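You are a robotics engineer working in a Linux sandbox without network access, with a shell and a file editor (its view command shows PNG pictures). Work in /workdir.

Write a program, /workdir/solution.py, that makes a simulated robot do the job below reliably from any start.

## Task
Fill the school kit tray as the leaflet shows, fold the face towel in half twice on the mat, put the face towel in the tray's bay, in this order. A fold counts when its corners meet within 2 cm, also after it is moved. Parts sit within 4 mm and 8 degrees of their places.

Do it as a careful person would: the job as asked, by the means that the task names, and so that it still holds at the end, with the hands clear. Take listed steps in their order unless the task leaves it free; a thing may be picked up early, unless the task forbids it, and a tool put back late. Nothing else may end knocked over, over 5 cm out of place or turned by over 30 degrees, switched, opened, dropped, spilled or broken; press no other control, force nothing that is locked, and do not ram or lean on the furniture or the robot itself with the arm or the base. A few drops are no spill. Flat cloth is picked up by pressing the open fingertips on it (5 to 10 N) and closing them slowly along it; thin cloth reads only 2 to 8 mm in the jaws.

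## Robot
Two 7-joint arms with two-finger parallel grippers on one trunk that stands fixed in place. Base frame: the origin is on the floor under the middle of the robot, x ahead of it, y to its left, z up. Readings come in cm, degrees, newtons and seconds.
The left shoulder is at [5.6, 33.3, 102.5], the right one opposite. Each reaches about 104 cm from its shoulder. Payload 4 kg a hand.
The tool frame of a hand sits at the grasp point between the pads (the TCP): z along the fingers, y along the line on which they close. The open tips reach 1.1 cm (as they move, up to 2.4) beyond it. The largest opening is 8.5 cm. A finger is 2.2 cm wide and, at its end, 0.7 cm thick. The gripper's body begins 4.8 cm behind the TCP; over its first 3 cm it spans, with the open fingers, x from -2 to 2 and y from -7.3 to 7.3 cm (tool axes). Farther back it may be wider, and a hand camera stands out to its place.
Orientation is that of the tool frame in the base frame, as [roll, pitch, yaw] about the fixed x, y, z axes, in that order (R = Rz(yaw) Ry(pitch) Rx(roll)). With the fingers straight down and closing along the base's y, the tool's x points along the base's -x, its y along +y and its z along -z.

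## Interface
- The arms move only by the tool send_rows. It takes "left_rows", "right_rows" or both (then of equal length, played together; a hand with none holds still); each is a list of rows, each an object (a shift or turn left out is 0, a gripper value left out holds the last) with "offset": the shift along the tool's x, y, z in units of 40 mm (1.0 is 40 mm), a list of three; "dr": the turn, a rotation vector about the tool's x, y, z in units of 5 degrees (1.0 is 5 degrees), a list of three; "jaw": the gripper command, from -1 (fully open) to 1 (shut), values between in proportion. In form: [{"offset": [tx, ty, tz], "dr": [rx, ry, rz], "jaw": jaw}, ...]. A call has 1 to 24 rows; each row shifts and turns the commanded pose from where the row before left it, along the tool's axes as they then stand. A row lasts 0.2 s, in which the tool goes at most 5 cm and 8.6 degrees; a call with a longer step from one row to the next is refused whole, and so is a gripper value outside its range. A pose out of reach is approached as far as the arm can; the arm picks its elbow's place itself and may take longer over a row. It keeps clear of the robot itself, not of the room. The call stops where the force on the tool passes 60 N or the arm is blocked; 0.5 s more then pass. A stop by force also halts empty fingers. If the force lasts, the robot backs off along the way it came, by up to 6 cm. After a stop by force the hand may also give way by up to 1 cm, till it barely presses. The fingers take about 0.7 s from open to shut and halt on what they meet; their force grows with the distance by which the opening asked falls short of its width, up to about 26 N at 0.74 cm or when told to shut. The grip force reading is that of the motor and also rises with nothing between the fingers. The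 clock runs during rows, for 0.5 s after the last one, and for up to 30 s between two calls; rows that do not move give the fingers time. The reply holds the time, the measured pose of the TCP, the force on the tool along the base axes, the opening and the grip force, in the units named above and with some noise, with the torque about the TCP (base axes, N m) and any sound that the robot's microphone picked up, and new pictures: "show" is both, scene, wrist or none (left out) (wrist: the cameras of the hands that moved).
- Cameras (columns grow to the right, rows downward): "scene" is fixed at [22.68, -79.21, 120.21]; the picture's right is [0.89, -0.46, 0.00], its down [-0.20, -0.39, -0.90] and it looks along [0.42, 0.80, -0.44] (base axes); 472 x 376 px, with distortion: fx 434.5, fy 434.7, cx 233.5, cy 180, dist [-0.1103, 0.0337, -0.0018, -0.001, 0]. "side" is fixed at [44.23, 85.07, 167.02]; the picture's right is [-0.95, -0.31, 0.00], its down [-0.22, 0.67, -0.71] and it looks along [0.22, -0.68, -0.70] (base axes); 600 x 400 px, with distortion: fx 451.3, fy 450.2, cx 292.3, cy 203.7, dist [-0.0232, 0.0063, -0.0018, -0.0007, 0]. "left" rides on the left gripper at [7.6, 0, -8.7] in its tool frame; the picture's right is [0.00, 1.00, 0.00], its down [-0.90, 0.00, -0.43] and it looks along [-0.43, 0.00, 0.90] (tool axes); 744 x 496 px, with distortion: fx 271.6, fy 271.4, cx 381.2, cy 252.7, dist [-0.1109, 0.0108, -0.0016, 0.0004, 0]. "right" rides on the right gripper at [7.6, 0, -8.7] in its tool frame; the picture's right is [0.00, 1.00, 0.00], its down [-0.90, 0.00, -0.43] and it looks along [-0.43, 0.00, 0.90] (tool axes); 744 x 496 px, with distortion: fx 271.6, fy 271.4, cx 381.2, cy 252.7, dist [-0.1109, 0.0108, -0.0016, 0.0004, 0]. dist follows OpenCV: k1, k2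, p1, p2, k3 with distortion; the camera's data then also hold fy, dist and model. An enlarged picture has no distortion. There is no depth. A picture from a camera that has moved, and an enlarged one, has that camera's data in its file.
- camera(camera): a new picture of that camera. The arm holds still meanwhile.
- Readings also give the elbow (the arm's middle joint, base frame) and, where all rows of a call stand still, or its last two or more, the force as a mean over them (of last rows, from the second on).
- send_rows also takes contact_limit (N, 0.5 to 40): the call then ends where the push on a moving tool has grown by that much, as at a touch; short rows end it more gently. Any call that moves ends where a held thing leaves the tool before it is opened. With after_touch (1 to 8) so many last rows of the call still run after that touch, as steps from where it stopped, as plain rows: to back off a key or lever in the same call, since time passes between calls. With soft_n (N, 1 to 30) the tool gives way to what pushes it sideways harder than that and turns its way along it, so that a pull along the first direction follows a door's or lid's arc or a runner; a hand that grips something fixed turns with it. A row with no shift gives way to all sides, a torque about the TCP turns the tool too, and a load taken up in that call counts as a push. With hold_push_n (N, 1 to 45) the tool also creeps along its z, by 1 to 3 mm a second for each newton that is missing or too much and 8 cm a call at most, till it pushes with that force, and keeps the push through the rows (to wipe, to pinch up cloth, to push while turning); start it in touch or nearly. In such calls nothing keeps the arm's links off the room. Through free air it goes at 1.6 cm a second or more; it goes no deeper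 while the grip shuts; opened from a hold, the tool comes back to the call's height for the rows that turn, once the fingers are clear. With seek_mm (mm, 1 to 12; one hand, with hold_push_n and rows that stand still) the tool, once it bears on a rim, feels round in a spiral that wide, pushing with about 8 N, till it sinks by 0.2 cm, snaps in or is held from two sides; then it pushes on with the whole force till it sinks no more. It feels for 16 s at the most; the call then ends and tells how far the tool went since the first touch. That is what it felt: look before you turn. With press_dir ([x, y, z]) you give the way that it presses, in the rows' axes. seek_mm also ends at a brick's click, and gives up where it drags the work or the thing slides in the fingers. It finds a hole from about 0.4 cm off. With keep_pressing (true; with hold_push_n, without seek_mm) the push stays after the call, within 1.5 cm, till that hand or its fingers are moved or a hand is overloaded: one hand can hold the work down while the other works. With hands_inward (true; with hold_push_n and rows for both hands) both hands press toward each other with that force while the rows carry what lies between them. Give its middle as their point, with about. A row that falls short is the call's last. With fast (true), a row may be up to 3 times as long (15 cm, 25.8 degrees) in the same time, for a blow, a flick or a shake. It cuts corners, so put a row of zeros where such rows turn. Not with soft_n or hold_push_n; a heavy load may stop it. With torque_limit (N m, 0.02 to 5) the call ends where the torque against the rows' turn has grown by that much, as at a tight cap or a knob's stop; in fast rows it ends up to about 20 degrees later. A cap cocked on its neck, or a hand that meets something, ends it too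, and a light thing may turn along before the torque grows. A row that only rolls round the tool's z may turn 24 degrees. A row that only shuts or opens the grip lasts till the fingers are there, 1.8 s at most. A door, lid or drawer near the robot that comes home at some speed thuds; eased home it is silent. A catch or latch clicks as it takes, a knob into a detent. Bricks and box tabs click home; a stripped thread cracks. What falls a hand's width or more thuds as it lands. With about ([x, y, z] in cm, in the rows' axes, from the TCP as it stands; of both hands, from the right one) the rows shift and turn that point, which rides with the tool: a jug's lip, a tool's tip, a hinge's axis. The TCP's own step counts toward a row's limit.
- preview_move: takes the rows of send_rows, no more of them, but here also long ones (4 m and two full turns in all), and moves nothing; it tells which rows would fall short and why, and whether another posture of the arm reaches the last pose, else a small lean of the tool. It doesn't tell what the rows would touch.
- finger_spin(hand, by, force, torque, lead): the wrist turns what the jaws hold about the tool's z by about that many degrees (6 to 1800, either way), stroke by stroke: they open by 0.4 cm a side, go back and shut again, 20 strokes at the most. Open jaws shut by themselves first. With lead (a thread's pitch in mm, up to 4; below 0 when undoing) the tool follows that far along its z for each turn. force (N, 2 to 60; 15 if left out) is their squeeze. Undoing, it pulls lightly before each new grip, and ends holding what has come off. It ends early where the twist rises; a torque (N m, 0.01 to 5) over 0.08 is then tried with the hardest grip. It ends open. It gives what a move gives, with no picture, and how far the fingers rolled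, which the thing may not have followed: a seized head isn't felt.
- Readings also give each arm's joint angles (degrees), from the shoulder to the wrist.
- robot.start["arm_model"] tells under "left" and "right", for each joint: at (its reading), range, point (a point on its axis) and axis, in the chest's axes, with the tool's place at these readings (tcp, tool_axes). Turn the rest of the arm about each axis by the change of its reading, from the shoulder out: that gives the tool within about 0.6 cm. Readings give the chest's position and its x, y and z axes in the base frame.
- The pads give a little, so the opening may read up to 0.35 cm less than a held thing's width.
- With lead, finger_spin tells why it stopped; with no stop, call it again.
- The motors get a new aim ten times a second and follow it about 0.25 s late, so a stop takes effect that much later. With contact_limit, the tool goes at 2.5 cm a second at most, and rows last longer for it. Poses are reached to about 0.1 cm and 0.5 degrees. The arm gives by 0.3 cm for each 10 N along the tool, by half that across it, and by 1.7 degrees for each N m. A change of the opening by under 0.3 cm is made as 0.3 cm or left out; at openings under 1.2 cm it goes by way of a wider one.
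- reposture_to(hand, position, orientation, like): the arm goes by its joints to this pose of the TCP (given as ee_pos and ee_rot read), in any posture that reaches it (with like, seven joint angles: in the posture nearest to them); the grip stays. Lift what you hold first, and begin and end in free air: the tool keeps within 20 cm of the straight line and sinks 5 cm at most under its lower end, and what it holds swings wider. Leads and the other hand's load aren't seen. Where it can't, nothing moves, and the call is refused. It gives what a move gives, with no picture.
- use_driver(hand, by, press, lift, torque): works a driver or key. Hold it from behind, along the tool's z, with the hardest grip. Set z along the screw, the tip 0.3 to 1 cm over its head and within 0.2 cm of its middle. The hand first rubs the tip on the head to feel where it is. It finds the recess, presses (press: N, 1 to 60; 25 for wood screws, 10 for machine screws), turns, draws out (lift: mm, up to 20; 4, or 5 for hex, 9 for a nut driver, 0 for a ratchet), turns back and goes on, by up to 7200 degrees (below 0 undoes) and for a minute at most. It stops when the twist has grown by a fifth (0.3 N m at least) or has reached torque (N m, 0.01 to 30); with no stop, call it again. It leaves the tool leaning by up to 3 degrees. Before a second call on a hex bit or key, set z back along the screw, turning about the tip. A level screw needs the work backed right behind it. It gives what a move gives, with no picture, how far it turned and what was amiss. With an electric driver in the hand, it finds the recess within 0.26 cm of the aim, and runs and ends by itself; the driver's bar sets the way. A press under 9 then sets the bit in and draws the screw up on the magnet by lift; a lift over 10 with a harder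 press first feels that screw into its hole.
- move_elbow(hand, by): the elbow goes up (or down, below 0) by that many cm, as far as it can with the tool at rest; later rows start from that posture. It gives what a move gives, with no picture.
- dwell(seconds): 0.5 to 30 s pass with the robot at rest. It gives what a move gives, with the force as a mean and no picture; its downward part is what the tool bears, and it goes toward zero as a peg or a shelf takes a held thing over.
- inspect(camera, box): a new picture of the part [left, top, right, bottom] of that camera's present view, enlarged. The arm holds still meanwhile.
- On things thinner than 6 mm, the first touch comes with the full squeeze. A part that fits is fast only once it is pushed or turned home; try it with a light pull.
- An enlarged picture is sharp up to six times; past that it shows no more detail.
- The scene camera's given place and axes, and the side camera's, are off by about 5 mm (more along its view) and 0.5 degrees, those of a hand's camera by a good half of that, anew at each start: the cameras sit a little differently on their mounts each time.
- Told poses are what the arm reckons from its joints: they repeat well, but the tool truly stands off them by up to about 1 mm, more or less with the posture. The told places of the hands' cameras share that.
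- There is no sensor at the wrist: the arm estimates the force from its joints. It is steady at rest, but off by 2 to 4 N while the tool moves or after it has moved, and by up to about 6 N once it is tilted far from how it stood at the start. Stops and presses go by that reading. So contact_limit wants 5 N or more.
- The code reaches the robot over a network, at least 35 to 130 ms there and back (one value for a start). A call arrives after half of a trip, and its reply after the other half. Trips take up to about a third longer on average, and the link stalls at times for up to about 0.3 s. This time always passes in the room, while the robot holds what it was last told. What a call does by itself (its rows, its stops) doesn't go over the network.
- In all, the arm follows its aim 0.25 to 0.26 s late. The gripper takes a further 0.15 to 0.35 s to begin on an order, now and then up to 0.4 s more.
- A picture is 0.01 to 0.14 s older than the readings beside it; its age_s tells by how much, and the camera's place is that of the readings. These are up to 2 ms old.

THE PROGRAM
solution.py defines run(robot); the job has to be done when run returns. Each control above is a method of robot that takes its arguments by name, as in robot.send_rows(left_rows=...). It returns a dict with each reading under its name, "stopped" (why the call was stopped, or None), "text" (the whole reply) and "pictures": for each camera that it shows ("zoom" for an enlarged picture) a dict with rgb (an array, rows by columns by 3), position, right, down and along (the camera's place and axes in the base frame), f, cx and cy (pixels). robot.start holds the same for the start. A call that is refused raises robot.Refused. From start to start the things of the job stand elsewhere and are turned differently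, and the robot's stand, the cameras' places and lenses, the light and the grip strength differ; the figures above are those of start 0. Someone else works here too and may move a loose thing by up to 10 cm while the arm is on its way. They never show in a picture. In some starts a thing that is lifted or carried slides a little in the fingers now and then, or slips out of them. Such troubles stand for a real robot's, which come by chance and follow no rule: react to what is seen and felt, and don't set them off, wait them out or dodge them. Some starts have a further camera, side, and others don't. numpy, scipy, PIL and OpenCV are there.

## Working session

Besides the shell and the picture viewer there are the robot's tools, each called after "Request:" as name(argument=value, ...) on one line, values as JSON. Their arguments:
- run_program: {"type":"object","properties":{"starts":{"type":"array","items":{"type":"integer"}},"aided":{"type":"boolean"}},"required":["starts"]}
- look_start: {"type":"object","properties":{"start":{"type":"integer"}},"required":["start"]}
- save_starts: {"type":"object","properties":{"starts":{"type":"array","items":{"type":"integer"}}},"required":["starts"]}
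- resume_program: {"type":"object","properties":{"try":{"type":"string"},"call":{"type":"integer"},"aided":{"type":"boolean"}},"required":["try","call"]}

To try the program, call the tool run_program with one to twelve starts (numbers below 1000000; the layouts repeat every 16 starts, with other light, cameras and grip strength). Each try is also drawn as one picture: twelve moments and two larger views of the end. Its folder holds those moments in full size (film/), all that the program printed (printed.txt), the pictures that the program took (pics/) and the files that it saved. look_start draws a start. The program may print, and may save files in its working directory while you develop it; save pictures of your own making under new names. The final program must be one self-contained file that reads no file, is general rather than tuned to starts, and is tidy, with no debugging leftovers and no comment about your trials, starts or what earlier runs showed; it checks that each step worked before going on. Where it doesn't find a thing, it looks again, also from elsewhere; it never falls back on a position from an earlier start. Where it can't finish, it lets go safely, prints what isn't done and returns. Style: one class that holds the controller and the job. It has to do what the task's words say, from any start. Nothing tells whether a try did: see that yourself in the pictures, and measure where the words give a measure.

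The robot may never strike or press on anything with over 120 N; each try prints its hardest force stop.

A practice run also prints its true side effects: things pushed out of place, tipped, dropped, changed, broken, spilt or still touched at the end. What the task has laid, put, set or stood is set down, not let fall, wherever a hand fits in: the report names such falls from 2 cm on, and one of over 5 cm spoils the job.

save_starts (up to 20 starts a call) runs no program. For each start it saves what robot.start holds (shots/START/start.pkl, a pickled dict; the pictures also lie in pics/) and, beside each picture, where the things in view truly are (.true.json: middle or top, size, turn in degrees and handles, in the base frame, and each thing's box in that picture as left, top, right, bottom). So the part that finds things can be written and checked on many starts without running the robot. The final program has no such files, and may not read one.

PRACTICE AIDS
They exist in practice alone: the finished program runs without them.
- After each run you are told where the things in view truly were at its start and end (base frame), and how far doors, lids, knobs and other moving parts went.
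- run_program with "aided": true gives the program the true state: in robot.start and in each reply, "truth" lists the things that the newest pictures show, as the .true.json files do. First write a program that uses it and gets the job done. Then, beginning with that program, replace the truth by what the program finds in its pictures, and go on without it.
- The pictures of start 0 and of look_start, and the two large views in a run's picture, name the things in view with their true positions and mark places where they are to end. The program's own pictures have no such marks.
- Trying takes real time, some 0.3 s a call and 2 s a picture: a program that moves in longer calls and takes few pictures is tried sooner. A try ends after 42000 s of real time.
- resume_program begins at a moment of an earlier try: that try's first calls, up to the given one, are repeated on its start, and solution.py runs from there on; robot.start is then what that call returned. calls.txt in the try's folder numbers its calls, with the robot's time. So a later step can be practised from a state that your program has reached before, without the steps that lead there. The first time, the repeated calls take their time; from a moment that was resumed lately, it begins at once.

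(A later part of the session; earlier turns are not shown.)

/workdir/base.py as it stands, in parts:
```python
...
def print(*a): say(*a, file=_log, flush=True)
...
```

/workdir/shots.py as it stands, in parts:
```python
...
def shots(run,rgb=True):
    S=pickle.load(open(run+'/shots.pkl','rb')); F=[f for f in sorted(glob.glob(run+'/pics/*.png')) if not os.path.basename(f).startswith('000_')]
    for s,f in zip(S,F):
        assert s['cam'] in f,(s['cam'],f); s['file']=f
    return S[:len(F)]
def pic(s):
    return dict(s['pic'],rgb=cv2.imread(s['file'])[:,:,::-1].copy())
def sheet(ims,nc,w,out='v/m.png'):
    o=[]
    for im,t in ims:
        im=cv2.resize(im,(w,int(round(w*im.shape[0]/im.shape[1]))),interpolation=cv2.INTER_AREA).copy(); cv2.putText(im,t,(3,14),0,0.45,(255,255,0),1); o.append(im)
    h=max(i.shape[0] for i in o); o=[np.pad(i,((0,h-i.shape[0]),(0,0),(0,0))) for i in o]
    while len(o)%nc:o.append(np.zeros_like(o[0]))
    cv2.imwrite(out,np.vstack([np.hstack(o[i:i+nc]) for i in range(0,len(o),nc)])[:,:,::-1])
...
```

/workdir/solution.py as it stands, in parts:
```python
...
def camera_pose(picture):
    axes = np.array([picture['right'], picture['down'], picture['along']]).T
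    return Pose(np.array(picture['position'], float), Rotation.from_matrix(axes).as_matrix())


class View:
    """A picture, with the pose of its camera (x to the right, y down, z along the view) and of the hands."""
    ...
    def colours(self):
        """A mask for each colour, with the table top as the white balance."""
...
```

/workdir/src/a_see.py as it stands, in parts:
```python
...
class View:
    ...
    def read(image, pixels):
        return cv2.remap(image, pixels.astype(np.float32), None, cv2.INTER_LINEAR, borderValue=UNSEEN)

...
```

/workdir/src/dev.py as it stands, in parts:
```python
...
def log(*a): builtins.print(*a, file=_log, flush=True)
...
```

View /workdir/v/m.png

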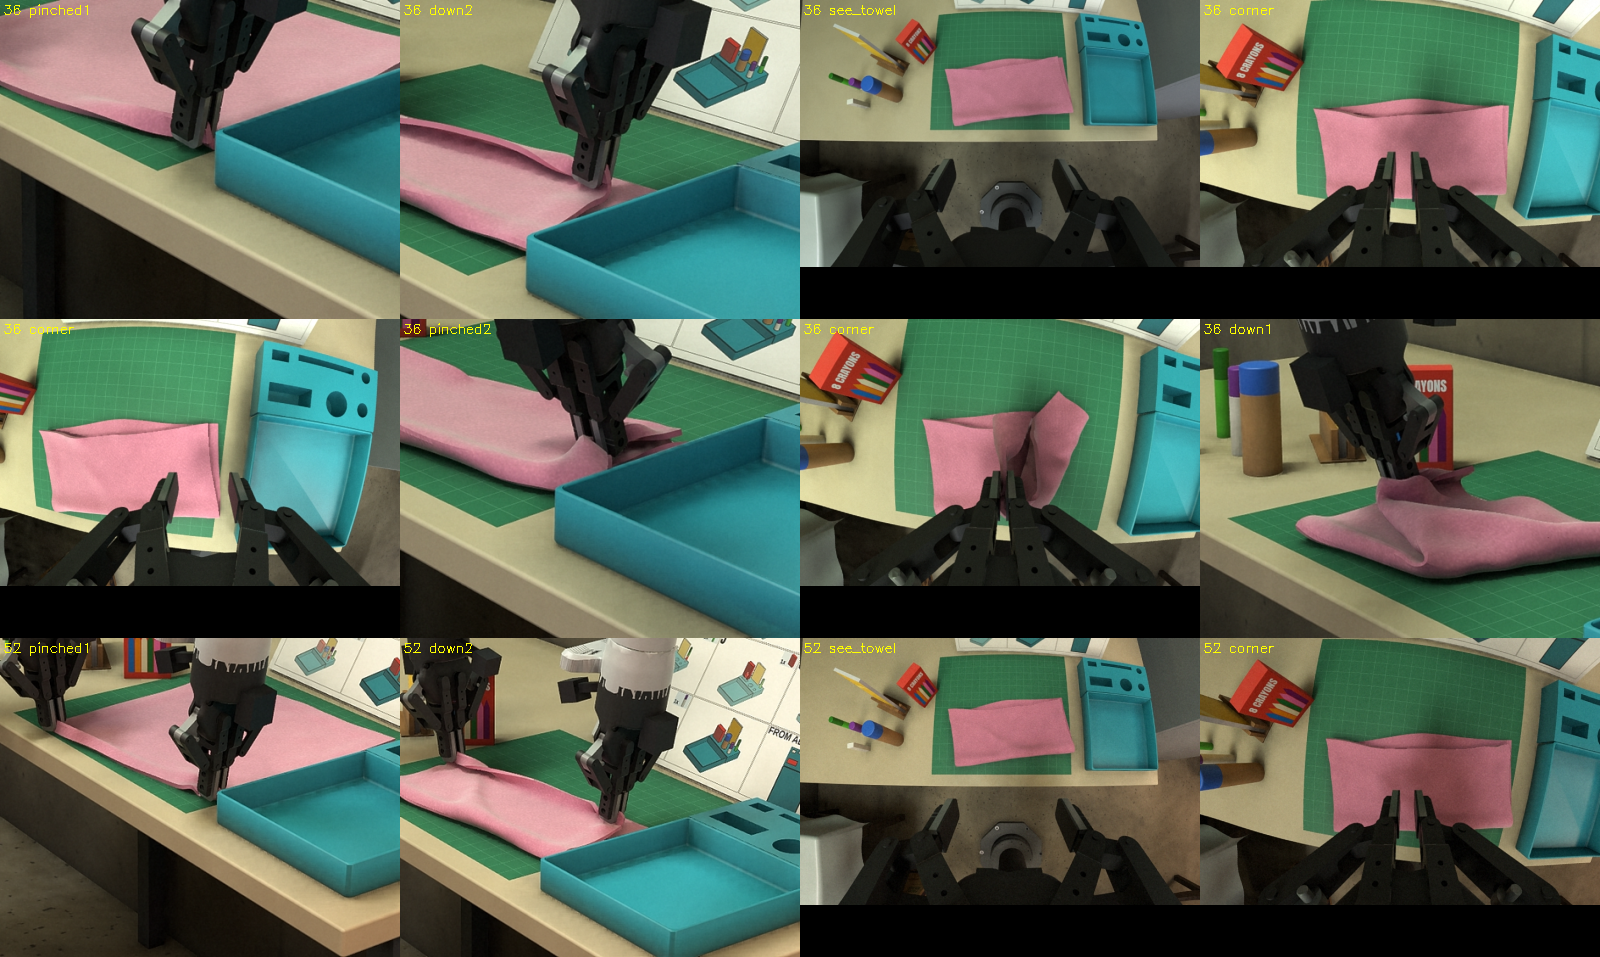

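```bash
cd /workdir; cat shots.py; for d in runs/03[4567]_start*; do python - $d <<'E'
import sys,re
try: L=open(sys.argv[1]+'/log.txt').read().split('\n')
except: sys.exit()
k=[i for i,l in enumerate(L) if l.startswith('PINCH')]
if len(k)>1:
    w=[re.search(r' w (\S+) (\S+)',l) for l in L[k[1]-2:k[1]+16]]; w=[x[1] for x in w if x][:4]
    s=[l.split('spread')[1] for l in L if l.startswith('TOWEL seen1.8')][:1]
    print(sys.argv[1][5:],*w,*s,end=' | ')
E
done; grep -A12 PINCH runs/037_start36/log.txt | tail -13 | cut -c1-200
```

```text
import pickle,glob,cv2,numpy as np,os
def shots(run,rgb=True):
    S=pickle.load(open(run+'/shots.pkl','rb')); F=[f for f in sorted(glob.glob(run+'/pics/*.png')) if not os.path.basename(f).startswith('000_')]
    for s,f in zip(S,F):
        assert s['cam'] in f,(s['cam'],f); s['file']=f
    return S[:len(F)]
def pic(s):
    return dict(s['pic'],rgb=cv2.imread(s['file'])[:,:,::-1].copy())
def sheet(ims,nc,w,out='v/m.png'):
    o=[]
    for im,t in ims:
        im=cv2.resize(im,(w,int(round(w*im.shape[0]/im.shape[1]))),interpolation=cv2.INTER_AREA).copy(); cv2.putText(im,t,(3,14),0,0.45,(255,255,0),1); o.append(im)
    h=max(i.shape[0] for i in o); o=[np.pad(i,((0,h-i.shape[0]),(0,0),(0,0))) for i in o]
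    while len(o)%nc:o.append(np.zeros_like(o[0]))
    cv2.imwrite(out,np.vstack([np.hstack(o[i:i+nc]) for i in range(0,len(o),nc)])[:,:,::-1])
if __name__=='__main__':
    import sys
    S={s['n']:s for s in shots(sys.argv[1])}
    sheet([(pic(S[int(n)])['rgb'],'%s %s'%(n,S[int(n)]['tag'])) for n in sys.argv[4:]],int(sys.argv[2]),int(sys.argv[3]))
035_start21 0.83 0.68 0.68 3.48  3.3 | 035_start36 0.81 0.67 0.67 3.48  1.8 | 035_start42 0.77 0.64 0.64 3.56  1.5 | 035_start45 0.66 0.43 0.43 3.51  26.4 | 035_start46 0.97 0.92 0.97 3.56  1.8 | 035_start51 0.77 0.66 0.66 3.46  1.9 | 035_start52 0.65 0.65 0.65 3.51  2.0 | 035_start61 0.83 0.71 0.71 3.52  1.6 | 036_start21 1.04 0.96 0.96 3.48  1.4 | 036_start34 0.76 0.65 0.68 3.48  0.8 | 036_start35 0.71 0.63 0.63 3.57  1.5 | 036_start36 0.93 0.84 0.84 3.57  1.4 | 036_start39 0.47 0.47 0.47 3.48  2.6 | 036_start41 0.65 0.53 0.53 3.52  1.6 | 036_start42 0.73 0.64 0.64 3.52  1.2 | 036_start45 1.05 1.01 1.01 3.47  1.4 | 036_start46 0.68 0.64 0.64 3.52  2.9 | 036_start51 1.05 1.01 1.01 3.53  1.3 | 036_start52 0.65 0.51 0.51 3.51  1.5 | 036_start61 0.88 0.68 0.71 3.52  1.6 | 037_start21 0.68 0.6 0.6 3.51  1.2 | 037_start34 0.84 0.84 0.84 3.56  0.7 | 037_start35 0.76 0.67 0.67 3.49  1.9 | 037_start36 0.67 0.43 0.43 3.57  17.5 | 037_start39 0.65 0.6 0.6 3.52  0.8 | 037_start41 0.88 0.85 0.85 3.55  0.9 | 037_start42 0.79 0.68 0.68 3.48  1.7 | 037_start45 0.86 0.74 0.74 3.47  1.4 | 037_start46 0.77 0.68 0.68 3.48  1.5 | 037_start51 0.73 0.63 0.63 3.53  1.7 | 037_start61 0.77 0.68 0.68 3.49  1.3 | PINCH [0.67]
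55 picture zoom pinched2
TOWEL pinched2 [[70.5, 18.0, 74.6], [72.8, -11.4, 74.6], [72.9, -12.1, 73.9], [70.4, 17.4, 73.5]] 75.6 0.5 spread 30.2
56 t103 send 13 R [64.46  5.36 84.76] F [0.3, -0.2, 0.3] w 0.43 27.9 q [40, 52, 4, 66, 9, 47, -37] 
      err [-0.07 -0.16 -0.71] [-0.36  0.66 -0.28]
58 picture right corner
   CORNER right 1 -1.0 vs expected [-1.38  0.12  0.  ] vs truth (0, array([ 0.42, -0.  ])) (3, array([ 1.11, -0.18]))
GATHER2 1.6927989839971431
59 t106 send 8 R [63.97 12.98 77.86] F [0.0, 1.4, 0.4] w 0.43 27.8 q [46, 63, 6, 56, 9, 46, -42] 
      err [-0.04 -0.11 -0.11] [ 0.13 -0.29  0.15]
60 picture zoom down1
TOWEL down1 [[70.8, 17.8, 74.0], [70.3, 11.1, 77.2], [77.1, 1.5, 73.3], [70.6, 17.2, 73.4]] 77.7 0.35 spread 17.5
61 t108 send 1 R [63.97 12.98 77.91] F [-0.2, 1.5, 0.8] w 3.57 0.1 q [46, 63, 6, 56, 9, 46, -42] 
```

```bash
cd /workdir/src; cat c_see.py d_plan.py
```

```text
    # ------------------------------------------------------------------ seeing

    def view(self, hand, pose, picture=None):
        """What a hand's camera shows from a pose of that hand."""
        poses = {hand: pose, OTHER[hand]: self.pose(OTHER[hand])}
        hands = [(hand_shape(round(self.width(each), 1)), poses[each], .03) for each in HANDS]
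        return View(picture or self.robot.start['pictures'][hand], pose @ self.mount[hand], hands)

    def look(self, hand, points=None):
        """A picture from a hand's camera at rest: all of its view, or enlarged round some points."""
        self.call('dwell', seconds=.5)
        pose = self.pose(hand)
        if points is None:
            return self.view(hand, pose, self.call('camera', camera=hand)['pictures'][hand])
        wide = self.view(hand, pose)
        pixels = np.clip(wide.project(points), 0, wide.size)
        least = max(.17, 4.5 / norm(points - wide.pose.p).min())
        half = wide.size / 2 * np.clip(((np.ptp(pixels, axis=0) + 24) / wide.size).max(), least, .9)
        centre = np.clip((pixels.min(0) + pixels.max(0)) / 2, half, wide.size - half)
        box = np.r_[centre - half, centre + half].astype(int).tolist()
        return self.view(hand, pose, self.call('inspect', camera=hand, box=box)['pictures']['zoom'])

    def calibrate(self, hand):
        """Finds how a camera sits on its hand, from the open fingers against the towel."""
        for u in (-2, 4, -8):
            over = self.bench.apply([u, MAT[1], 24])
            self.travel(hand, self.within_reach(hand, Pose(over, tool(heading(over - SHOULDER[hand]), 33))), width=8.5)
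            view = self.look(hand, (self.pose(hand) @ FINGERS_FRAME).apply(OPEN_FINGERS.points))
            view.hands, fingers = [], self.pose(hand) @ FINGERS_FRAME
            seen, support = fit(OPEN_FINGERS, fingers, view.pose, (.25, .25, .5, .1, .1, .3), [view], [])
            if support > .55:
                self.mount[hand] = FINGERS_FRAME @ seen.inverse() @ view.pose
                return
        raise Failed('the %s camera does not see its fingers' % hand)

    def in_sight(self, without):
        """The things that may hide a part, or the tray, as (shape, pose, margin)."""
        things = [(part_shape(part), pose, .03 if part in self.seated else .15)
                  for part, pose in self.places.items() if part is not without]
        things += [(part_shape(part), self.pose(hand) @ grip.tool.inverse(), .3)
                   for hand, (part, grip) in self.held.items() if part is not without]
        things += [(STAND, self.stand, .15)] if self.stand else []
        return things + ([(BLOCK, self.tray, .05), (WALLS, self.tray, .1)] if without else [])

    def fit_tray(self, guess, view, spread=(.4, .4, .15, .2, .2, 1.5)):
        return fit(BLOCK, guess, guess @ BLOCK_TOP, spread, [view], self.in_sight(None))

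    def set_tray(self, pose):
        top = pose @ BLOCK_TOP
        self.tray = place(*top.p[:2], TABLE + TRAY_HEIGHT, heading(top.R[:, 0])) @ BLOCK_TOP.inverse()
        self.places.update({part: self.seat(part) for part in self.seated})

    def locate_tray(self, views):
        """Searches pictures for the tray; tells whether it is in one."""
        points = box_points((-14.8, -9.8, .2), (14.8, 9.8, 3.3), 5.)
        guesses = spot(points, place(z=TABLE), views, [view.match('teal') for view in views], lambda p: p[:, 0] > 20)
        fits = [self.fit_tray(guess @ place(yaw=yaw), view, (.8, .8, .3, .2, .2, 3))
                for _, guess in guesses[:2] for yaw in (0, 180) for view in views if view.shows(guess.p)]
        pose, support = max(fits, key=lambda found: found[1], default=(None, 0))
        if support > .5:
            self.set_tray(pose)
        return support > .5

    def measure_tray(self, hand):
        """Brings the tray's pose up to date from where a hand stands."""
        for _ in range(2):
            pose, support = self.fit_tray(self.tray, self.look(hand, self.tray.apply(BLOCK.points)))
            if support > .55:
                return self.set_tray(pose)
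            self.locate_tray([self.look(hand)])
        raise Failed('the tray is not to be seen')

    def ground(self, point):
        """The height on which a thing would lie at a point."""
        u, v, _ = self.tray.local(point)
        if abs(u) < 15 and abs(v) < 10:
            return TABLE + (TRAY_HEIGHT if u > 5 else FLOOR)
        return TABLE + TOWEL_THICKNESS * (np.abs(self.bench.local(point) - MAT)[:2].max() < TOWEL / 2)

    def on_table(self, points):
        u, v, _ = self.bench.local(points).T
        return (u > -27) & (v > -15) & (v < 103) & (u < np.where((v > 1) & (v < 61), 19, 43))

    def fit_part(self, part, guess, views, spread):
        """Fits a part that stands or lies; the notebook stands in its stand."""
        others = self.in_sight(part) + [(STAND, guess, .3)] * int(part is NOTEBOOK and guess.R[2, 2] > .9)
        pose, support = fit(part_shape(part), guess, Pose(middle(part, guess), np.eye(3)), spread, views, others)
        if part.round and pose.R[2, 2] < .9:
            pose = pose @ place(yaw=heading(-pose.R[2]))
        return pose, support

    def locate(self, part, views, stances, spread=(.5, .5, .15, .5, .5, 10)):
        """Searches pictures for a part in some stances; returns (how sure, pose)."""
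        covered = [self.bench.apply(LEAFLET)]
        covered += [pose.apply(part_points(other, 50.) * 1.05) for other, pose in self.places.items() if other is not part]
        matches = [view.match(part.colour, covered if part.colour == 'white' else []) for view in views]

        def tried(guess):
            if guess.R[2, 2] > .9 and guess.R[:, 0] @ self.bench.R[:, 0] < 0:  # what stands faces the robot
                guess = guess @ place(yaw=180)
            pose, support = self.fit_part(part, guess, views, spread)
            body = pose.apply(coloured_points(part, pose.R))[None]
            cover = [view.covers(match, body)[0] for view, match in zip(views, matches)]
            return support * min(1, max(cover) / .7) * np.clip(min(cover) / .25, 0, 1), pose

        found = [(0., None)]
        for stance in stances:
            points = coloured_points(part, stance.R)
            for _, guess in spot(points, stance.shifted((TABLE + .3) * UP), views, matches, self.on_table):
                centre = guess.apply(points.mean(0))
                if part is not NOTEBOOK or stance.R[2, 2] < .9:
                    guess = guess.shifted((self.ground(centre) - TABLE - .3) * UP)
                found.append(tried(guess))
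                if part.round and part.cap < part.size[2] and stance.R[2, 2] < .9:
                    found.append(tried(reversed_ends(part, guess).shifted((part.size[2] - part.cap) * guess.R[:, 2])))
        best = max(found, key=lambda option: option[0])
        return max(best, tried(best[1]), key=lambda option: option[0]) if best[0] else best

    def free_hand(self, pose):
        """The empty hand that is nearest to a pose; the other one makes room for it."""
        hand = min((hand for hand in HANDS if hand not in self.held), key=lambda hand: norm(wrist_offset(hand, pose)))
        self.park(OTHER[hand])
        return hand

    def survey(self, near):
        """Yields pictures of the bench from above, the last three at a time: first near a point, then farther off."""
        spots = [self.bench @ Pose(np.array([u, v, 25.]), tool(0, 32))
                 for u, v in ((-16, -5), (-5, 8), (-16, 24), (-5, 40), (-16, 56), (-5, 76), (-16, 86), (4, 66))]
        views = []
        for pose in sorted(spots, key=lambda pose: norm((pose.p + 9 * self.bench.R[:, 0] - near)[:2])):
            hand = self.free_hand(pose)
            self.travel(hand, self.within_reach(hand, pose), width=8.5)
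            views.append(self.look(hand))
            yield views[-3:]

    def examine(self, part, point):
        """Looks from three sides at a point where a part may be; tells whether it has found its pose."""
        hand = self.free_hand(Pose(point, tool(0)))
        azimuth, views = heading(point - SHOULDER[hand]), []
        for offset in ((-3, -8, 0), (-15, 0, 0), (-3, 8, 0)):
            pose = Pose(at(point + rz(azimuth) @ offset, CLEAR + 2), tool(azimuth, 25))
            self.travel(hand, self.within_reach(hand, pose), width=8.5)
            views.append(self.look(hand, point + circle(part.size[2] + 8)))
        seat, support = self.fit_seated(part, views)
        if support > .5 and seat:
            self.seated.append(part)
            self.set_tray(self.tray)
            return True
        found = [self.locate(part, views, stances(part), (.5, .5, .4, 3, 3, 10))]
        if found[0][0] < .65:
            found.append(self.locate(part, views, stances(part, (-22, 22)), (.7, .7, 1, 9, 9, 10)))
        sure, pose = max(found, key=lambda option: option[0])
        if sure > .4:
            self.places[part] = self.head_first(part, pose, views) if pose.R[2, 2] < .7 else pose
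        return sure > .4

    @staticmethod
    def head_first(part, pose, views):
        """Tells the ends of a lying part apart: toward its foot it shows more green."""
        lead = 0.
        for view in views:
            eye = pose.local(view.pose.p) - part.size[2] / 2 * UP
            face = flat(eye) * part.size[0] / 2 if part.round else np.sign(eye[0]) * part.size[0] / 2 * X
            across = np.linspace(-.4, .4, 15)[:, None] * part.size[1] * np.cross(UP, unit(face))
            green = view.read(view.rgb[..., 1], view.project(pose.apply([face + across + share * part.size[2] * UP for share in (.27, .73)])))
            lead += unit(eye) @ unit(face) * (green[0].mean() - green[1].mean())
        return pose if lead > 0 else reversed_ends(part, pose)

    def fit_seated(self, part, views):
        """Whether a part, looked for in its socket, stands on the socket's floor; and how well the views bear that out."""
        seat = self.seat(part)
        pose, support = fit(part_shape(part), seat, seat @ place(z=2.), (.12, .12, .4, 2, 2, 1), views, self.in_sight(part))
        offset = seat.local(pose.p)
        return norm(offset[:2]) < .5 and abs(offset[2]) < .4, support

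    def find_strays(self):
        """Finds the parts that have fallen or been moved."""
        for part, near in list(self.astray.items()):
            tried = [near] if part in self.places else []
            self.places.pop(part, None)
            if not (tried and self.examine(part, near)):
                for views in self.survey(near):
                    sure, pose = max((self.locate(part, some, stances(part)) for some in (views[-1:], views[-2:])), key=lambda option: option[0])
                    if sure > .25 and all(norm(middle(part, pose) - point) > 4 for point in tried):
                        tried.append(middle(part, pose))
                        if self.examine(part, tried[-1]):
                            break
                else:
                    raise Failed('the %s is not to be found' % part.name)
            if part is NOTEBOOK and self.places[part].R[2, 2] > .9 and part not in self.seated:
                self.stand = self.places[part]
            del self.astray[part]

    def find_loose_parts(self):
        """Finds the parts that stand on the bench, the notebook in its stand."""
        for views in self.survey(self.bench.apply([0, 65, 0])):
            for part in sorted(set(LEAFLET_ORDER) - set(self.places), key=lambda part: part is ERASER) * (len(views) > 1):
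                sure, pose = self.locate(part, views, [place()])
                if sure > .52:
                    self.places[part] = pose
            if len(self.places) == len(LEAFLET_ORDER):
                break
        self.stand = self.places.get(NOTEBOOK)
        self.astray = {part: self.bench.apply([0, 65, 0]) for part in LEAFLET_ORDER if part not in self.places}

    def watch(self, hand):
        """Takes the idle hand to where its camera sees, from the side, what the other hand holds."""
        worker = self.pose(OTHER[hand])
        part, grip = self.held[OTHER[hand]]
        where = worker @ grip.tool.inverse()
        arm = joints(OTHER[hand], worker)
        arm[1] = self.state[OTHER[hand] + '_elbow']
        arm, options = polyline(arm, 5.), []
        furniture = np.vstack([points for points, _ in self.obstacles(self.tray, {}, None)[:2]])
        for azimuth, distance, aside, lean in itertools.product(range(-135, 136, 15), (32, 42, 54, 68), (-35, 0, 35), (35, 55)):
            along = rz(azimuth)[:, 0]
            pose = Pose(at(where.p - distance * along, CLEAR + 3), tool(azimuth + aside, lean))
            cost = strain(hand, pose) + 8 * (1 - abs(along @ worker.R[:, 1])) + distance / 10
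            if cost < np.inf and self.view(hand, pose).shows(where.apply([[0, 0, -5], [0, 0, 7]])).all():
                own = polyline(joints(hand, pose), 5.)
                cost += above(-norm(own[:, None] - arm).min(), -26, 3) + above(-norm(own[:, None] - furniture).min(), -16, 2)
                options.append((cost + above(-own[6:, 0].min(), -25, 3), pose))
        shape, best = part_shape(part), []
        for cost, pose in sorted(options, key=lambda option: option[0])[:25]:
            shown = shape.points[shape.edges(where, self.view(hand, pose), self.in_sight(part))]
            best.append((cost + 10 / (1 + (shown[:, 2] < .1).sum() / 3), pose))
        if best:
            self.travel(hand, cheapest(best)[1], width=8.5)

    def measure_held(self, hand, at_tray):
        """Measures how a part sits in the fingers; at the tray, returns the tray's pose as that hand sees it."""
        part, grip = self.held[hand]
        if self.width(hand) < grip.width - .5:
            raise Failed('the %s is no longer in the fingers' % part.name)
        points = (self.pose(hand) @ grip.tool.inverse()).apply(part_points(part, 50.))
        points = np.vstack([points, self.tray.apply(BLOCK.points)]) if at_tray else np.vstack([points - 2 * UP, points])
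        own, side = self.look(hand, points), self.look(OTHER[hand], points)
        tray = None
        if at_tray:
            tray, support = self.fit_tray(self.tray, own)
            if support < .45:
                raise Failed('the tray is not where it was')
            self.set_tray(tray)
            seen, support = fit(BLOCK, tray, side.pose, (.1, .1, .1, .25, .25, .25), [side], self.in_sight(None))
            side.pose = tray @ seen.inverse() @ side.pose if support > .35 else side.pose
        pose = self.pose(hand)
        for doubt in (1, 3):
            where, support = fit(part_shape(part), pose @ grip.tool.inverse(), pose.shifted(pose.R[:, 2]),
                                 (.35 * doubt, .07, .35 * doubt, .5, 4 * doubt, .5), [own, side], self.in_sight(part))
            if support > .4:
                self.held[hand] = part, grip._replace(tool=where.inverse() @ pose)
                return tray
        raise Failed('the %s does not sit in the fingers as it should' % part.name)

    # ------------------------------------------------------------------ choosing grips

    def seat(self, part, tray=None):
        return (tray or self.tray) @ place(*part.socket, FLOOR)

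    def obstacles(self, tray, places, without):
        """What a hand has to keep clear of, as (points, wanted gap) for each thing; the cabinet comes first."""
        rim = box_points((-15, -10, TRAY_HEIGHT), (5, 10, TRAY_HEIGHT), 1.)
        rim = rim[np.abs(rim[:, :2] - BAY[:2]).max(1) > 9.5]
        block = box_points((5, -10, TRAY_HEIGHT), (15, 10, TRAY_HEIGHT), 1.)
        leaflet = box_points((0, 1, 0), (0, 61, 29), 2.5) @ turn(Y, 30).T + LEAFLET[0, 0] * X
        cabinet = box_points((-2, -40, 0), (30, -24, 50), 3.)
        things = [(self.bench.apply(cabinet), 3.), (self.bench.apply(leaflet), 1.5), (tray.apply(rim), .8), (tray.apply(block), .3)]
        if self.stand:
            things.append((self.stand.apply(box_points((-2.2, -5.3, 0), (2.2, 5.3, 3), 1.)), 1.2))
        return things + [(pose.apply(part_points(part)), 1.2) for part, pose in places.items() if part is not without]

    @staticmethod
    def grips(part, lying):
        """The ways to hold a part by its upper end; for one that lies, also with the fingertips short of its far side."""
        found = []
        depths = (1.9,) if part is ERASER else (3.,) if part is NOTEBOOK else (3.2, 2.2)
        sides = (0,) if part.round else (90, 270) if part is NOTEBOOK else (0, 90, 180, 270)
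        for azimuth, lean, depth in itertools.product(sides, (-45, -30, -15, 0, 10, 20, 27, 35, 42, 50, 60), depths):
            width, breadth, R = part.size[azimuth % 180 == 0], part.size[azimuth % 180 > 0], tool(azimuth, lean)
            sine, cosine = abs(R[2, 0]), abs(R[2, 2])
            beyond = min(1.2 * sine, breadth / 2 - .15 - 1.1 * cosine) if lying and abs(lean) > 40 else 1.2 * sine
            ends = (part.size[2] - depth + 1.1 * sine) * UP + beyond * flat(R[:, 2])
            for aside in (-2.9, 2.9) if part is NOTEBOOK else (0,):
                if aside * R[1, 2] <= 1e-6:
                    pose = Pose(ends + aside * Y - tip(width) * R[:, 2], R)
                    cost = (lean / 40) ** 2 + 2 * (depths[0] - depth) + width / 3
                    skews = (0, -1, 1, -1.6, 1.6) if part is NOTEBOOK else (0,)
                    found += [Grip(pose, width, lean, skew, cost + 10 * abs(skew)) for skew in skews]
        return found

    @staticmethod
    def taking_pose(source, grip):
        """Where the hand goes to take a part; a skew grip leans toward one face to gain reach."""
        pose = source @ grip.tool
        toward = grip.skew * np.sign(grip.tool.R[1, 2])
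        return Pose(pose.p, source.R @ rz(7 * toward) @ turn(Y, -3 * grip.skew) @ grip.tool.R) if grip.skew else pose

    @staticmethod
    def opening(grip, taking):
        return min(8.5, grip.width + (1.6 if taking else .7))

    def grip_cost(self, hand, grip, where, things, taking):
        """How awkward and how tight it is for a hand to take or leave a part at a pose."""
        pose = self.taking_pose(where, grip) if taking else where @ grip.tool
        cost, width = strain(hand, pose), self.opening(grip, taking)
        if cost == np.inf:
            return cost
        middles, halves = hand_boxes(width)
        if (pose.apply(middles)[:, 2] - halves @ np.abs(pose.R[2])).min() < TABLE + .05:
            return np.inf
        for points, wanted in things:
            gap = hand_gap(pose, width, points)
            cost += 8 * above(-gap, -wanted, wanted) + 100 * (gap < .15)
        return cost

    @staticmethod
    def alike(part, pose):
        """The poses in which a part looks and fits the same."""
        turns = range(0, 360, 15) if part.round else (0, 180) if part is CRAYONS else (0,)
        return [pose @ place(yaw=angle) for angle in turns]

    def best_ends(self, part, holds, pose, things, taking):
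        """For each hold (hand, grip) that works, the best of a part's like poses: {number: (cost, pose)}."""
        ends = {i: cheapest((self.grip_cost(*hold, where, things, taking), where) for where in self.alike(part, pose))
                for i, hold in enumerate(holds) if taking or not hold[1].skew}
        return {i: end for i, end in ends.items() if end[0] < np.inf}

    def plan(self, part, tray, places):
        """The best way for a part to its socket, as (cost, legs), with as few changes of grip as will do."""
        things = self.obstacles(tray, places, part)
        holds = list(itertools.product(HANDS, self.grips(part, part in places and places[part].R[2, 2] < .7)))
        if self.held:
            holds += [(hand, grip._replace(skew=0)) for hand, (_, grip) in self.held.items()]
            ways = {len(holds) - 1: (0, [Leg(*holds[-1], None, None)])}
        else:
            ways = {i: (cost + holds[i][1].cost, [Leg(*holds[i], where, None)])
                    for i, (cost, where) in self.best_ends(part, holds, places[part], things, True).items()}
        leaves = self.best_ends(part, holds, self.seat(part, tray), things, False)
        best = np.inf, None
        for good_enough in (8, 30, np.inf):
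            best = cheapest([best] + [(cost + leaves[i][0] + above(abs(holds[i][1].lean - 8), 12, 10), ending(legs, leaves[i][1]))
                                      for i, (cost, legs) in ways.items() if i in leaves])
            if best[0] <= good_enough:
                return best
            ways = self.handovers(ways, holds) if part is NOTEBOOK else self.stopovers(ways, holds, part, tray, things)

    def stopovers(self, ways, holds, part, tray, things):
        """Carries ways on by standing the part in the bay, or on a free spot of the bench, and taking it anew."""
        everything = np.vstack([points for points, _ in things])
        free = [spot for spot in (self.bench @ place(u, v) for v in (57, 64, 72, 80) for u in (-13, -6))
                if norm(everything[:, :2] - spot.p[:2]).min() > 6.5]
        spots = [(0, tray @ place(-4, 1.5, FLOOR))] + [(3, spot) for spot in free[:1]]
        longer = {}
        for (extra, spot), yaw in itertools.product(spots, (0,) if part.round else range(0, 180 if part is CRAYONS else 360, 15)):
            near = [thing for thing in things if norm(thing[0] - spot.p).min() < 22]
            stops = self.alike(part, spot @ place(yaw=yaw))
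            arrival = np.inf, None
            for (cost, legs), stop in itertools.product(sorted(ways.values(), key=lambda way: way[0]), stops):
                if cost < arrival[0]:
                    arrival = cheapest([arrival, (cost + self.grip_cost(*legs[-1][:2], stop, near, False), ending(legs, stop))])
            for (i, (hand, grip)), stop in itertools.product(enumerate(holds), stops):
                cost, known = arrival[0] + extra + SECOND_GRIP + grip.cost, longer.get(i, (np.inf,))[0]
                if cost < known:
                    cost += self.grip_cost(hand, grip, stop, near, True)
                    if cost < known:
                        longer[i] = cost, arrival[1] + [Leg(hand, grip, stop, None)]
        return longer

    def handovers(self, ways, holds):
        """Carries ways on by passing the notebook from hand to hand in the air."""
        meetings = [self.bench @ place(-8, v, 6, yaw) for v in (22, 32) for yaw in range(0, 360, 15)]
        strains = np.array([[strain(hand, meeting @ grip.tool) for meeting in meetings] for hand, grip in holds])
        across = np.array([meeting.R[1] for meeting in meetings])
        longer = {}
        for i, (cost, legs) in sorted(ways.items(), key=lambda item: item[1][0]):
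            giver, first = holds[i]
            points = first.tool.apply(hand_points(first.width, 2.5))
            for j, (taker, second) in enumerate(holds):
                apart = across @ (second.tool.R[:, 2] - first.tool.R[:, 2]) * SIDE[giver]
                effort = cost + SECOND_GRIP + second.cost + strains[i] + strains[j] + above(-apart, -.8, .25)
                known = longer.get(j, (np.inf,))[0]
                if giver == taker or second.skew or effort.min() >= known:
                    continue
                gap = min(hand_gap(second.tool.shifted(-back * second.tool.R[:, 2]), 3.5, points) for back in (0, 3, 6))
                total, meeting = effort.min() + above(-gap, -2.5, 1), meetings[effort.argmin()]
                if gap > 1 and total < known:
                    longer[j] = total, ending(legs, meeting) + [Leg(taker, second, meeting, None)]
        return longer
```

```bash
cd /workdir/src; cat e_parts.py
```

```text
    # ------------------------------------------------------------------ filling the tray

    def find_bench(self):
        """Finds the tray, whose first place gives the bench its frame, and calibrates the cameras over it."""
        for azimuth in (0, 40, -40):
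            self.move({hand: Pose(np.array([46, 28 * SIDE[hand], 107.]), tool(azimuth, 25)) for hand in HANDS}, width=8.5)
            if self.locate_tray([self.look(hand) for hand in HANDS]):
                break
        else:
            raise Failed('the tray is not to be seen')
        self.bench = self.tray
        for hand in ('right', 'left'):
            self.park(OTHER[hand])
            self.calibrate(hand)
        self.measure_tray('left')
        self.bench = self.tray

    def shift_tray(self, goal):
        """Slides the tray to a pose, holding the front wall of its bay."""
        def wall(tray, side):
            return tray @ Pose(np.array([-14.8, 0, 1.4 + tip(0)]), tool(90 * side))

        _, (hand, side) = cheapest((strain(hand, wall(self.tray, side)) + strain(hand, wall(goal, side)), (hand, side))
                                   for hand in HANDS for side in (-1, 1))
        self.park(OTHER[hand])
        for _ in range(4):
            self.travel(hand, wall(self.tray, side).shifted(14 * UP), width=2.6)
            self.measure_tray(hand)
            if norm(self.tray.p - goal.p) < 1.5 and angle_between(self.tray, goal) < 5:
                return
            self.travel(hand, wall(self.tray, side).shifted(3 * UP))
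            if not self.move({hand: wall(self.tray, side)}, contact_limit=12):
                continue
            self.grip(hand, 0)
            if self.width(hand) > .1:
                self.follow({hand: self.line(hand, self.pose(hand), wall(goal, side), .7, 1.5)})
                self.set_tray(goal)
            self.grip(hand, 2.6)
        raise Failed('the tray does not slide')

    def hover(self, hand, pose):
        """A pose right over another, from which the hand looks without touching anything."""
        tops = [where.apply(part_points(part, 50.))[:, 2].max() for part, where in self.places.items()
                if norm((where.p - pose.p)[:2]) < 20]
        return self.within_reach(hand, self.raised(hand, pose.shifted(2 * UP), max(tops + [TABLE + 8]) + 1.5))

    def check_bench(self, hand):
        """Makes sure that the loose parts in a hand's view are still where they were seen."""
        view = self.look(hand)
        for part, pose in self.places.items():
            shape = part_shape(part)
            if part not in self.seated and len(shape.edges(pose, view, self.in_sight(part))) > len(shape.points) / 5 \
                    and norm((pose.p - self.pose(hand).p)[:2]) < 20 \
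                    and self.fit_part(part, pose, [view], (.25, .25, .1, .5, .5, 3))[1] < .25:
                raise Moved(part)

    def take(self, part, leg):
        """Looks at a part from close by, takes it and lifts it off."""
        hand, grip = leg.hand, leg.grip
        likeness = self.places[part].inverse() @ leg.source
        self.travel(hand, self.hover(hand, self.taking_pose(leg.source, grip)), width=self.opening(grip, True))
        self.check_bench(hand)
        view = self.look(hand, self.places[part].apply(part_points(part, 50.) * [1.6, 1.2, 1]))
        tilt = .3 if self.places[part].R[2, 2] > .99 else 2
        where, support = self.fit_part(part, self.places[part], [view], (.3, .3, .08, tilt, tilt, .1 if part.round and tilt < 1 else 4))
        if support < .45:
            raise Moved(part)
        self.places[part] = where
        goal, here = self.taking_pose(where @ likeness, grip), self.pose(hand)
        level = self.within_reach(hand, Pose(at(goal.p, here.p[2]), goal.R))
        self.follow({hand: self.line(hand, here, level, 1.) + self.line(hand, level, goal.shifted(3.6 * UP), 2.)})
        if not self.move({hand: goal}, .5, contact_limit=12) and norm(self.pose(hand).p - goal.p) > .5:
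            self.rise(hand, 4)
            raise Failed('the hand met something on its way to the ' + part.name)
        self.grip(hand, grip.width - .7)
        if abs(self.width(hand) - grip.width + .15) > .45:
            self.grip(hand, self.opening(grip, True))
            self.rise(hand, 4)
            raise Failed('the jaws missed the ' + part.name)
        del self.places[part]
        self.held[hand] = part, grip
        self.rise(hand, 4 if part is NOTEBOOK else 1.5, .8)

    def holding(self, hand, where):
        """The pose of a hand that puts the part that it holds at a pose."""
        return where @ self.held[hand][1].tool

    def let_go(self, hand):
        part, grip = self.held.pop(hand)
        self.places[part] = self.pose(hand) @ grip.tool.inverse()
        self.grip(hand, self.opening(grip, False))
        self.rise(hand, 3.6)

    def stand_down(self, hand, where):
        """Stands the held part upright on a level surface."""
        self.travel(hand, self.holding(hand, where).shifted(4 * UP))
        self.watch(OTHER[hand])
        self.measure_held(hand, False)
        self.move({hand: self.holding(hand, where).shifted(.8 * UP)}, 1.)
        self.move({hand: self.holding(hand, where)}, .2, contact_limit=8)
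        self.let_go(hand)

    def pass_on(self, giver, where, grip):
        """Passes the held notebook to the other hand."""
        taker = OTHER[giver]
        self.travel(giver, self.holding(giver, where))
        self.watch(taker)
        self.measure_held(giver, False)
        self.move({giver: self.holding(giver, where)}, 1.)
        goal = where @ grip.tool
        back = goal.shifted(-6 * goal.R[:, 2])
        self.travel(taker, back.shifted(-8 * SIDE[giver] * Y), width=3.)
        if not (self.move({taker: back}, 2.) and self.move({taker: goal}, contact_limit=12)):
            self.move({taker: back}, 2.)
            raise Failed('the hands do not meet')
        self.grip(taker, 0)
        if self.width(taker) < .25:
            self.grip(taker, 3.)
            self.move({taker: back}, 2.)
            raise Failed('the jaws missed the notebook')
        self.held[taker] = self.held.pop(giver)[0], grip
        self.grip(giver, 3.)
        here = self.pose(giver)
        clear = here.shifted(-6 * here.R[:, 2])
        self.follow({giver: self.line(giver, here, clear, 1.5) + self.line(giver, clear, clear.shifted(8 * SIDE[giver] * Y))})

    def insert(self, hand, likeness):
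        """Lowers the held part into its socket, and sees that it has entered before it goes all the way."""
        part, depth = self.held[hand][0], TRAY_HEIGHT - FLOOR

        def over(tray, height, aside=(0, 0)):
            return self.holding(hand, self.seat(part, tray) @ place(*aside, height) @ likeness)

        self.travel(hand, over(self.tray, depth + 2.5))
        self.watch(OTHER[hand])
        for aside in ((0, 0), (0, 0), (.12, 0), (-.12, 0), (0, .2), (0, -.2)):
            tray = self.measure_held(hand, True)
            self.move({hand: over(tray, depth + 1.2, aside)}, 1.)
            self.move({hand: over(tray, depth + .4, aside)}, .4)
            self.move({hand: over(tray, depth - .9, aside)}, .2, contact_limit=8)
            tray = self.measure_held(hand, True)
            foot = self.seat(part, tray).inverse() @ self.pose(hand) @ self.held[hand][1].tool.inverse()
            if foot.apply(part_points(part, 50.))[:, 2].min() < depth - .5 and foot.R[2, 2] > np.cos(np.radians(4)):
                self.move({hand: over(tray, .05)}, .4, contact_limit=10)
                self.let_go(hand)
                return self.check_seat(part, hand)
            self.rise(hand, 2.5)
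        raise Failed('the %s does not enter its socket' % part.name)

    def check_seat(self, part, hand):
        """Looks with both hands whether a part stands on the floor of its socket."""
        self.move({hand: self.within_reach(hand, self.pose(hand).shifted(3 * UP))})
        points = np.vstack([self.seat(part).apply(part_points(part, 50.)), self.tray.apply(BLOCK.points)])
        views = [self.look(each, points) for each in (hand, OTHER[hand])]
        for view in views:
            seen, support = self.fit_tray(self.tray, view)
            view.pose = self.tray @ seen.inverse() @ view.pose if support > .4 else view.pose
        seated, support = self.fit_seated(part, views)
        if not seated or support < .4:
            raise Moved(part)
        self.seated.append(part)
        self.set_tray(self.tray)

    def put_in(self, part):
        _, legs = self.plan(part, self.tray, self.places)
        if legs is None:
            raise Failed('no hand can take the ' + part.name)
        for leg, following in zip(legs, legs[1:] + [None]):
            self.park(OTHER[leg.hand])
            if leg.hand not in self.held:
                self.take(part, leg)
            if following is None:
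                self.insert(leg.hand, self.seat(part).inverse() @ leg.target)
            elif part is NOTEBOOK:
                self.pass_on(leg.hand, leg.target, following.grip)
            else:
                self.stand_down(leg.hand, leg.target)

    def empty_hands(self):
        """Sets down in the bay whatever a hand still holds."""
        for hand, (part, grip) in list(self.held.items()):
            with contextlib.suppress(Failed):
                self.park(OTHER[hand])
                pose = self.pose(hand)
                points = (pose @ grip.tool.inverse()).apply(part_points(part, 50.))
                self.travel(hand, pose.shifted(self.tray.apply(BAY + 4.5 * UP) - at(points.mean(0), points[:, 2].min())))
                self.move({hand: self.pose(hand).shifted(-4.3 * UP)}, .3, contact_limit=6)
            if hand in self.held:
                self.let_go(hand)
                self.astray[part] = middle(part, self.places[part])

    def fill_tray(self):
        self.find_loose_parts()
        self.shift_tray(self.bench @ place(-PULL))
        for part in LEAFLET_ORDER:
            troubles = []
            while part not in self.seated:
                try:
                    self.recover(troubles)
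                    if part not in self.seated:
                        self.put_in(part)
                except Failed as trouble:
                    troubles.append(trouble)
                    if len(troubles) > 7:
                        raise
        self.shift_tray(self.bench)

    def recover(self, troubles):
        """Finds anew what failed steps may have moved; after two failures in a row a held part is set down."""
        if troubles and isinstance(troubles[-1], Moved):
            part = troubles[-1].part
            self.astray[part] = middle(part, self.places[part])
        for hand, (part, grip) in list(self.held.items()):
            if self.width(hand) < grip.width - .5 or isinstance(troubles[-1], Slipped):
                self.astray[part] = at(self.pose(hand).p, TABLE)
                del self.held[hand]
        if len(troubles) % 2 == 0 and NOTEBOOK in self.seated:
            self.empty_hands()
        if troubles:
            over = self.tray @ Pose(np.array([-6, 0, 22.]), tool(0, 32))
            hand = self.free_hand(over)
            self.travel(hand, self.within_reach(hand, over), width=8.5)
            self.measure_tray(hand)
        self.find_strays()
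```

```bash
cd /workdir; cat pv.py | head -30; cat > tm.py <<'E'
import sys,re
src=open('solution.py').read().split('\nimport pickle, time, builtins')[0]; exec(src)
from shots import *
def view_of(s): p=pic(s); return View(p,camera_pose(p),[])
PAL=dict(beige=(200,190,150),mat=(30,110,70),pink=(255,150,190),teal=(0,170,190),white=(255,255,255),brown=(130,80,30),yellow=(255,220,0),red=(255,0,0),green=(0,255,0),blue=(0,0,255),purple=(150,0,200))
def paint(v):
    o=np.zeros_like(v.rgb)
    for k,m in v.colours.items(): o[m]=PAL[k]
    return o
if __name__=='__main__':
    ims=[]
    for a in sys.argv[1:]:
        run,st,n=a.split(':'); S=shots('runs/%s_start%s'%(run,st)); s=S[-1] if n=='last' else [x for x in S if x['n']==int(n)][0]
        v=view_of(s); ims+=[(v.rgb,a),(paint(v),'')]
    sheet(ims,2,744)
E
python tm.py 037:52:last; python - <<'E'
from shots import *
s=shots('/workdir/runs/037_start52')[-1]; im=cv2.GaussianBlur(pic(s)['rgb'].astype(np.float32),(0,0),2)
for x,y in ((260,210),(300,260),(400,220),(420,250),(500,250),(560,200),(450,100),(200,330)): p=im[y,x]+1; print(x,y,p.round(),(p/p.sum()).round(3))
E
```

```text
import sys,glob,cv2
from shots import sheet
run,nc,w=sys.argv[1:4]
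F=[f for k in sys.argv[4:] for f in sorted(glob.glob('runs/%s/%s*.png'%(run,k if '/' in k else 'pics/'+k)))]
sheet([(cv2.imread(f)[:,:,::-1],f.split('/')[-1]) for f in F],int(nc),int(w))
260 210 [186. 114. 124.] [0.439 0.269 0.292]
300 260 [184. 112. 122.] [0.439 0.269 0.292]
400 220 [147.  86.  91.] [0.454 0.264 0.282]
420 250 [125.  68.  70.] [0.475 0.26  0.265]
500 250 [140.  80.  84.] [0.46  0.264 0.275]
560 200 [146.  92.  99.] [0.434 0.273 0.293]
450 100 [46. 94. 62.] [0.227 0.465 0.308]
200 330 [ 66. 113.  78.] [0.256 0.44  0.303]
```

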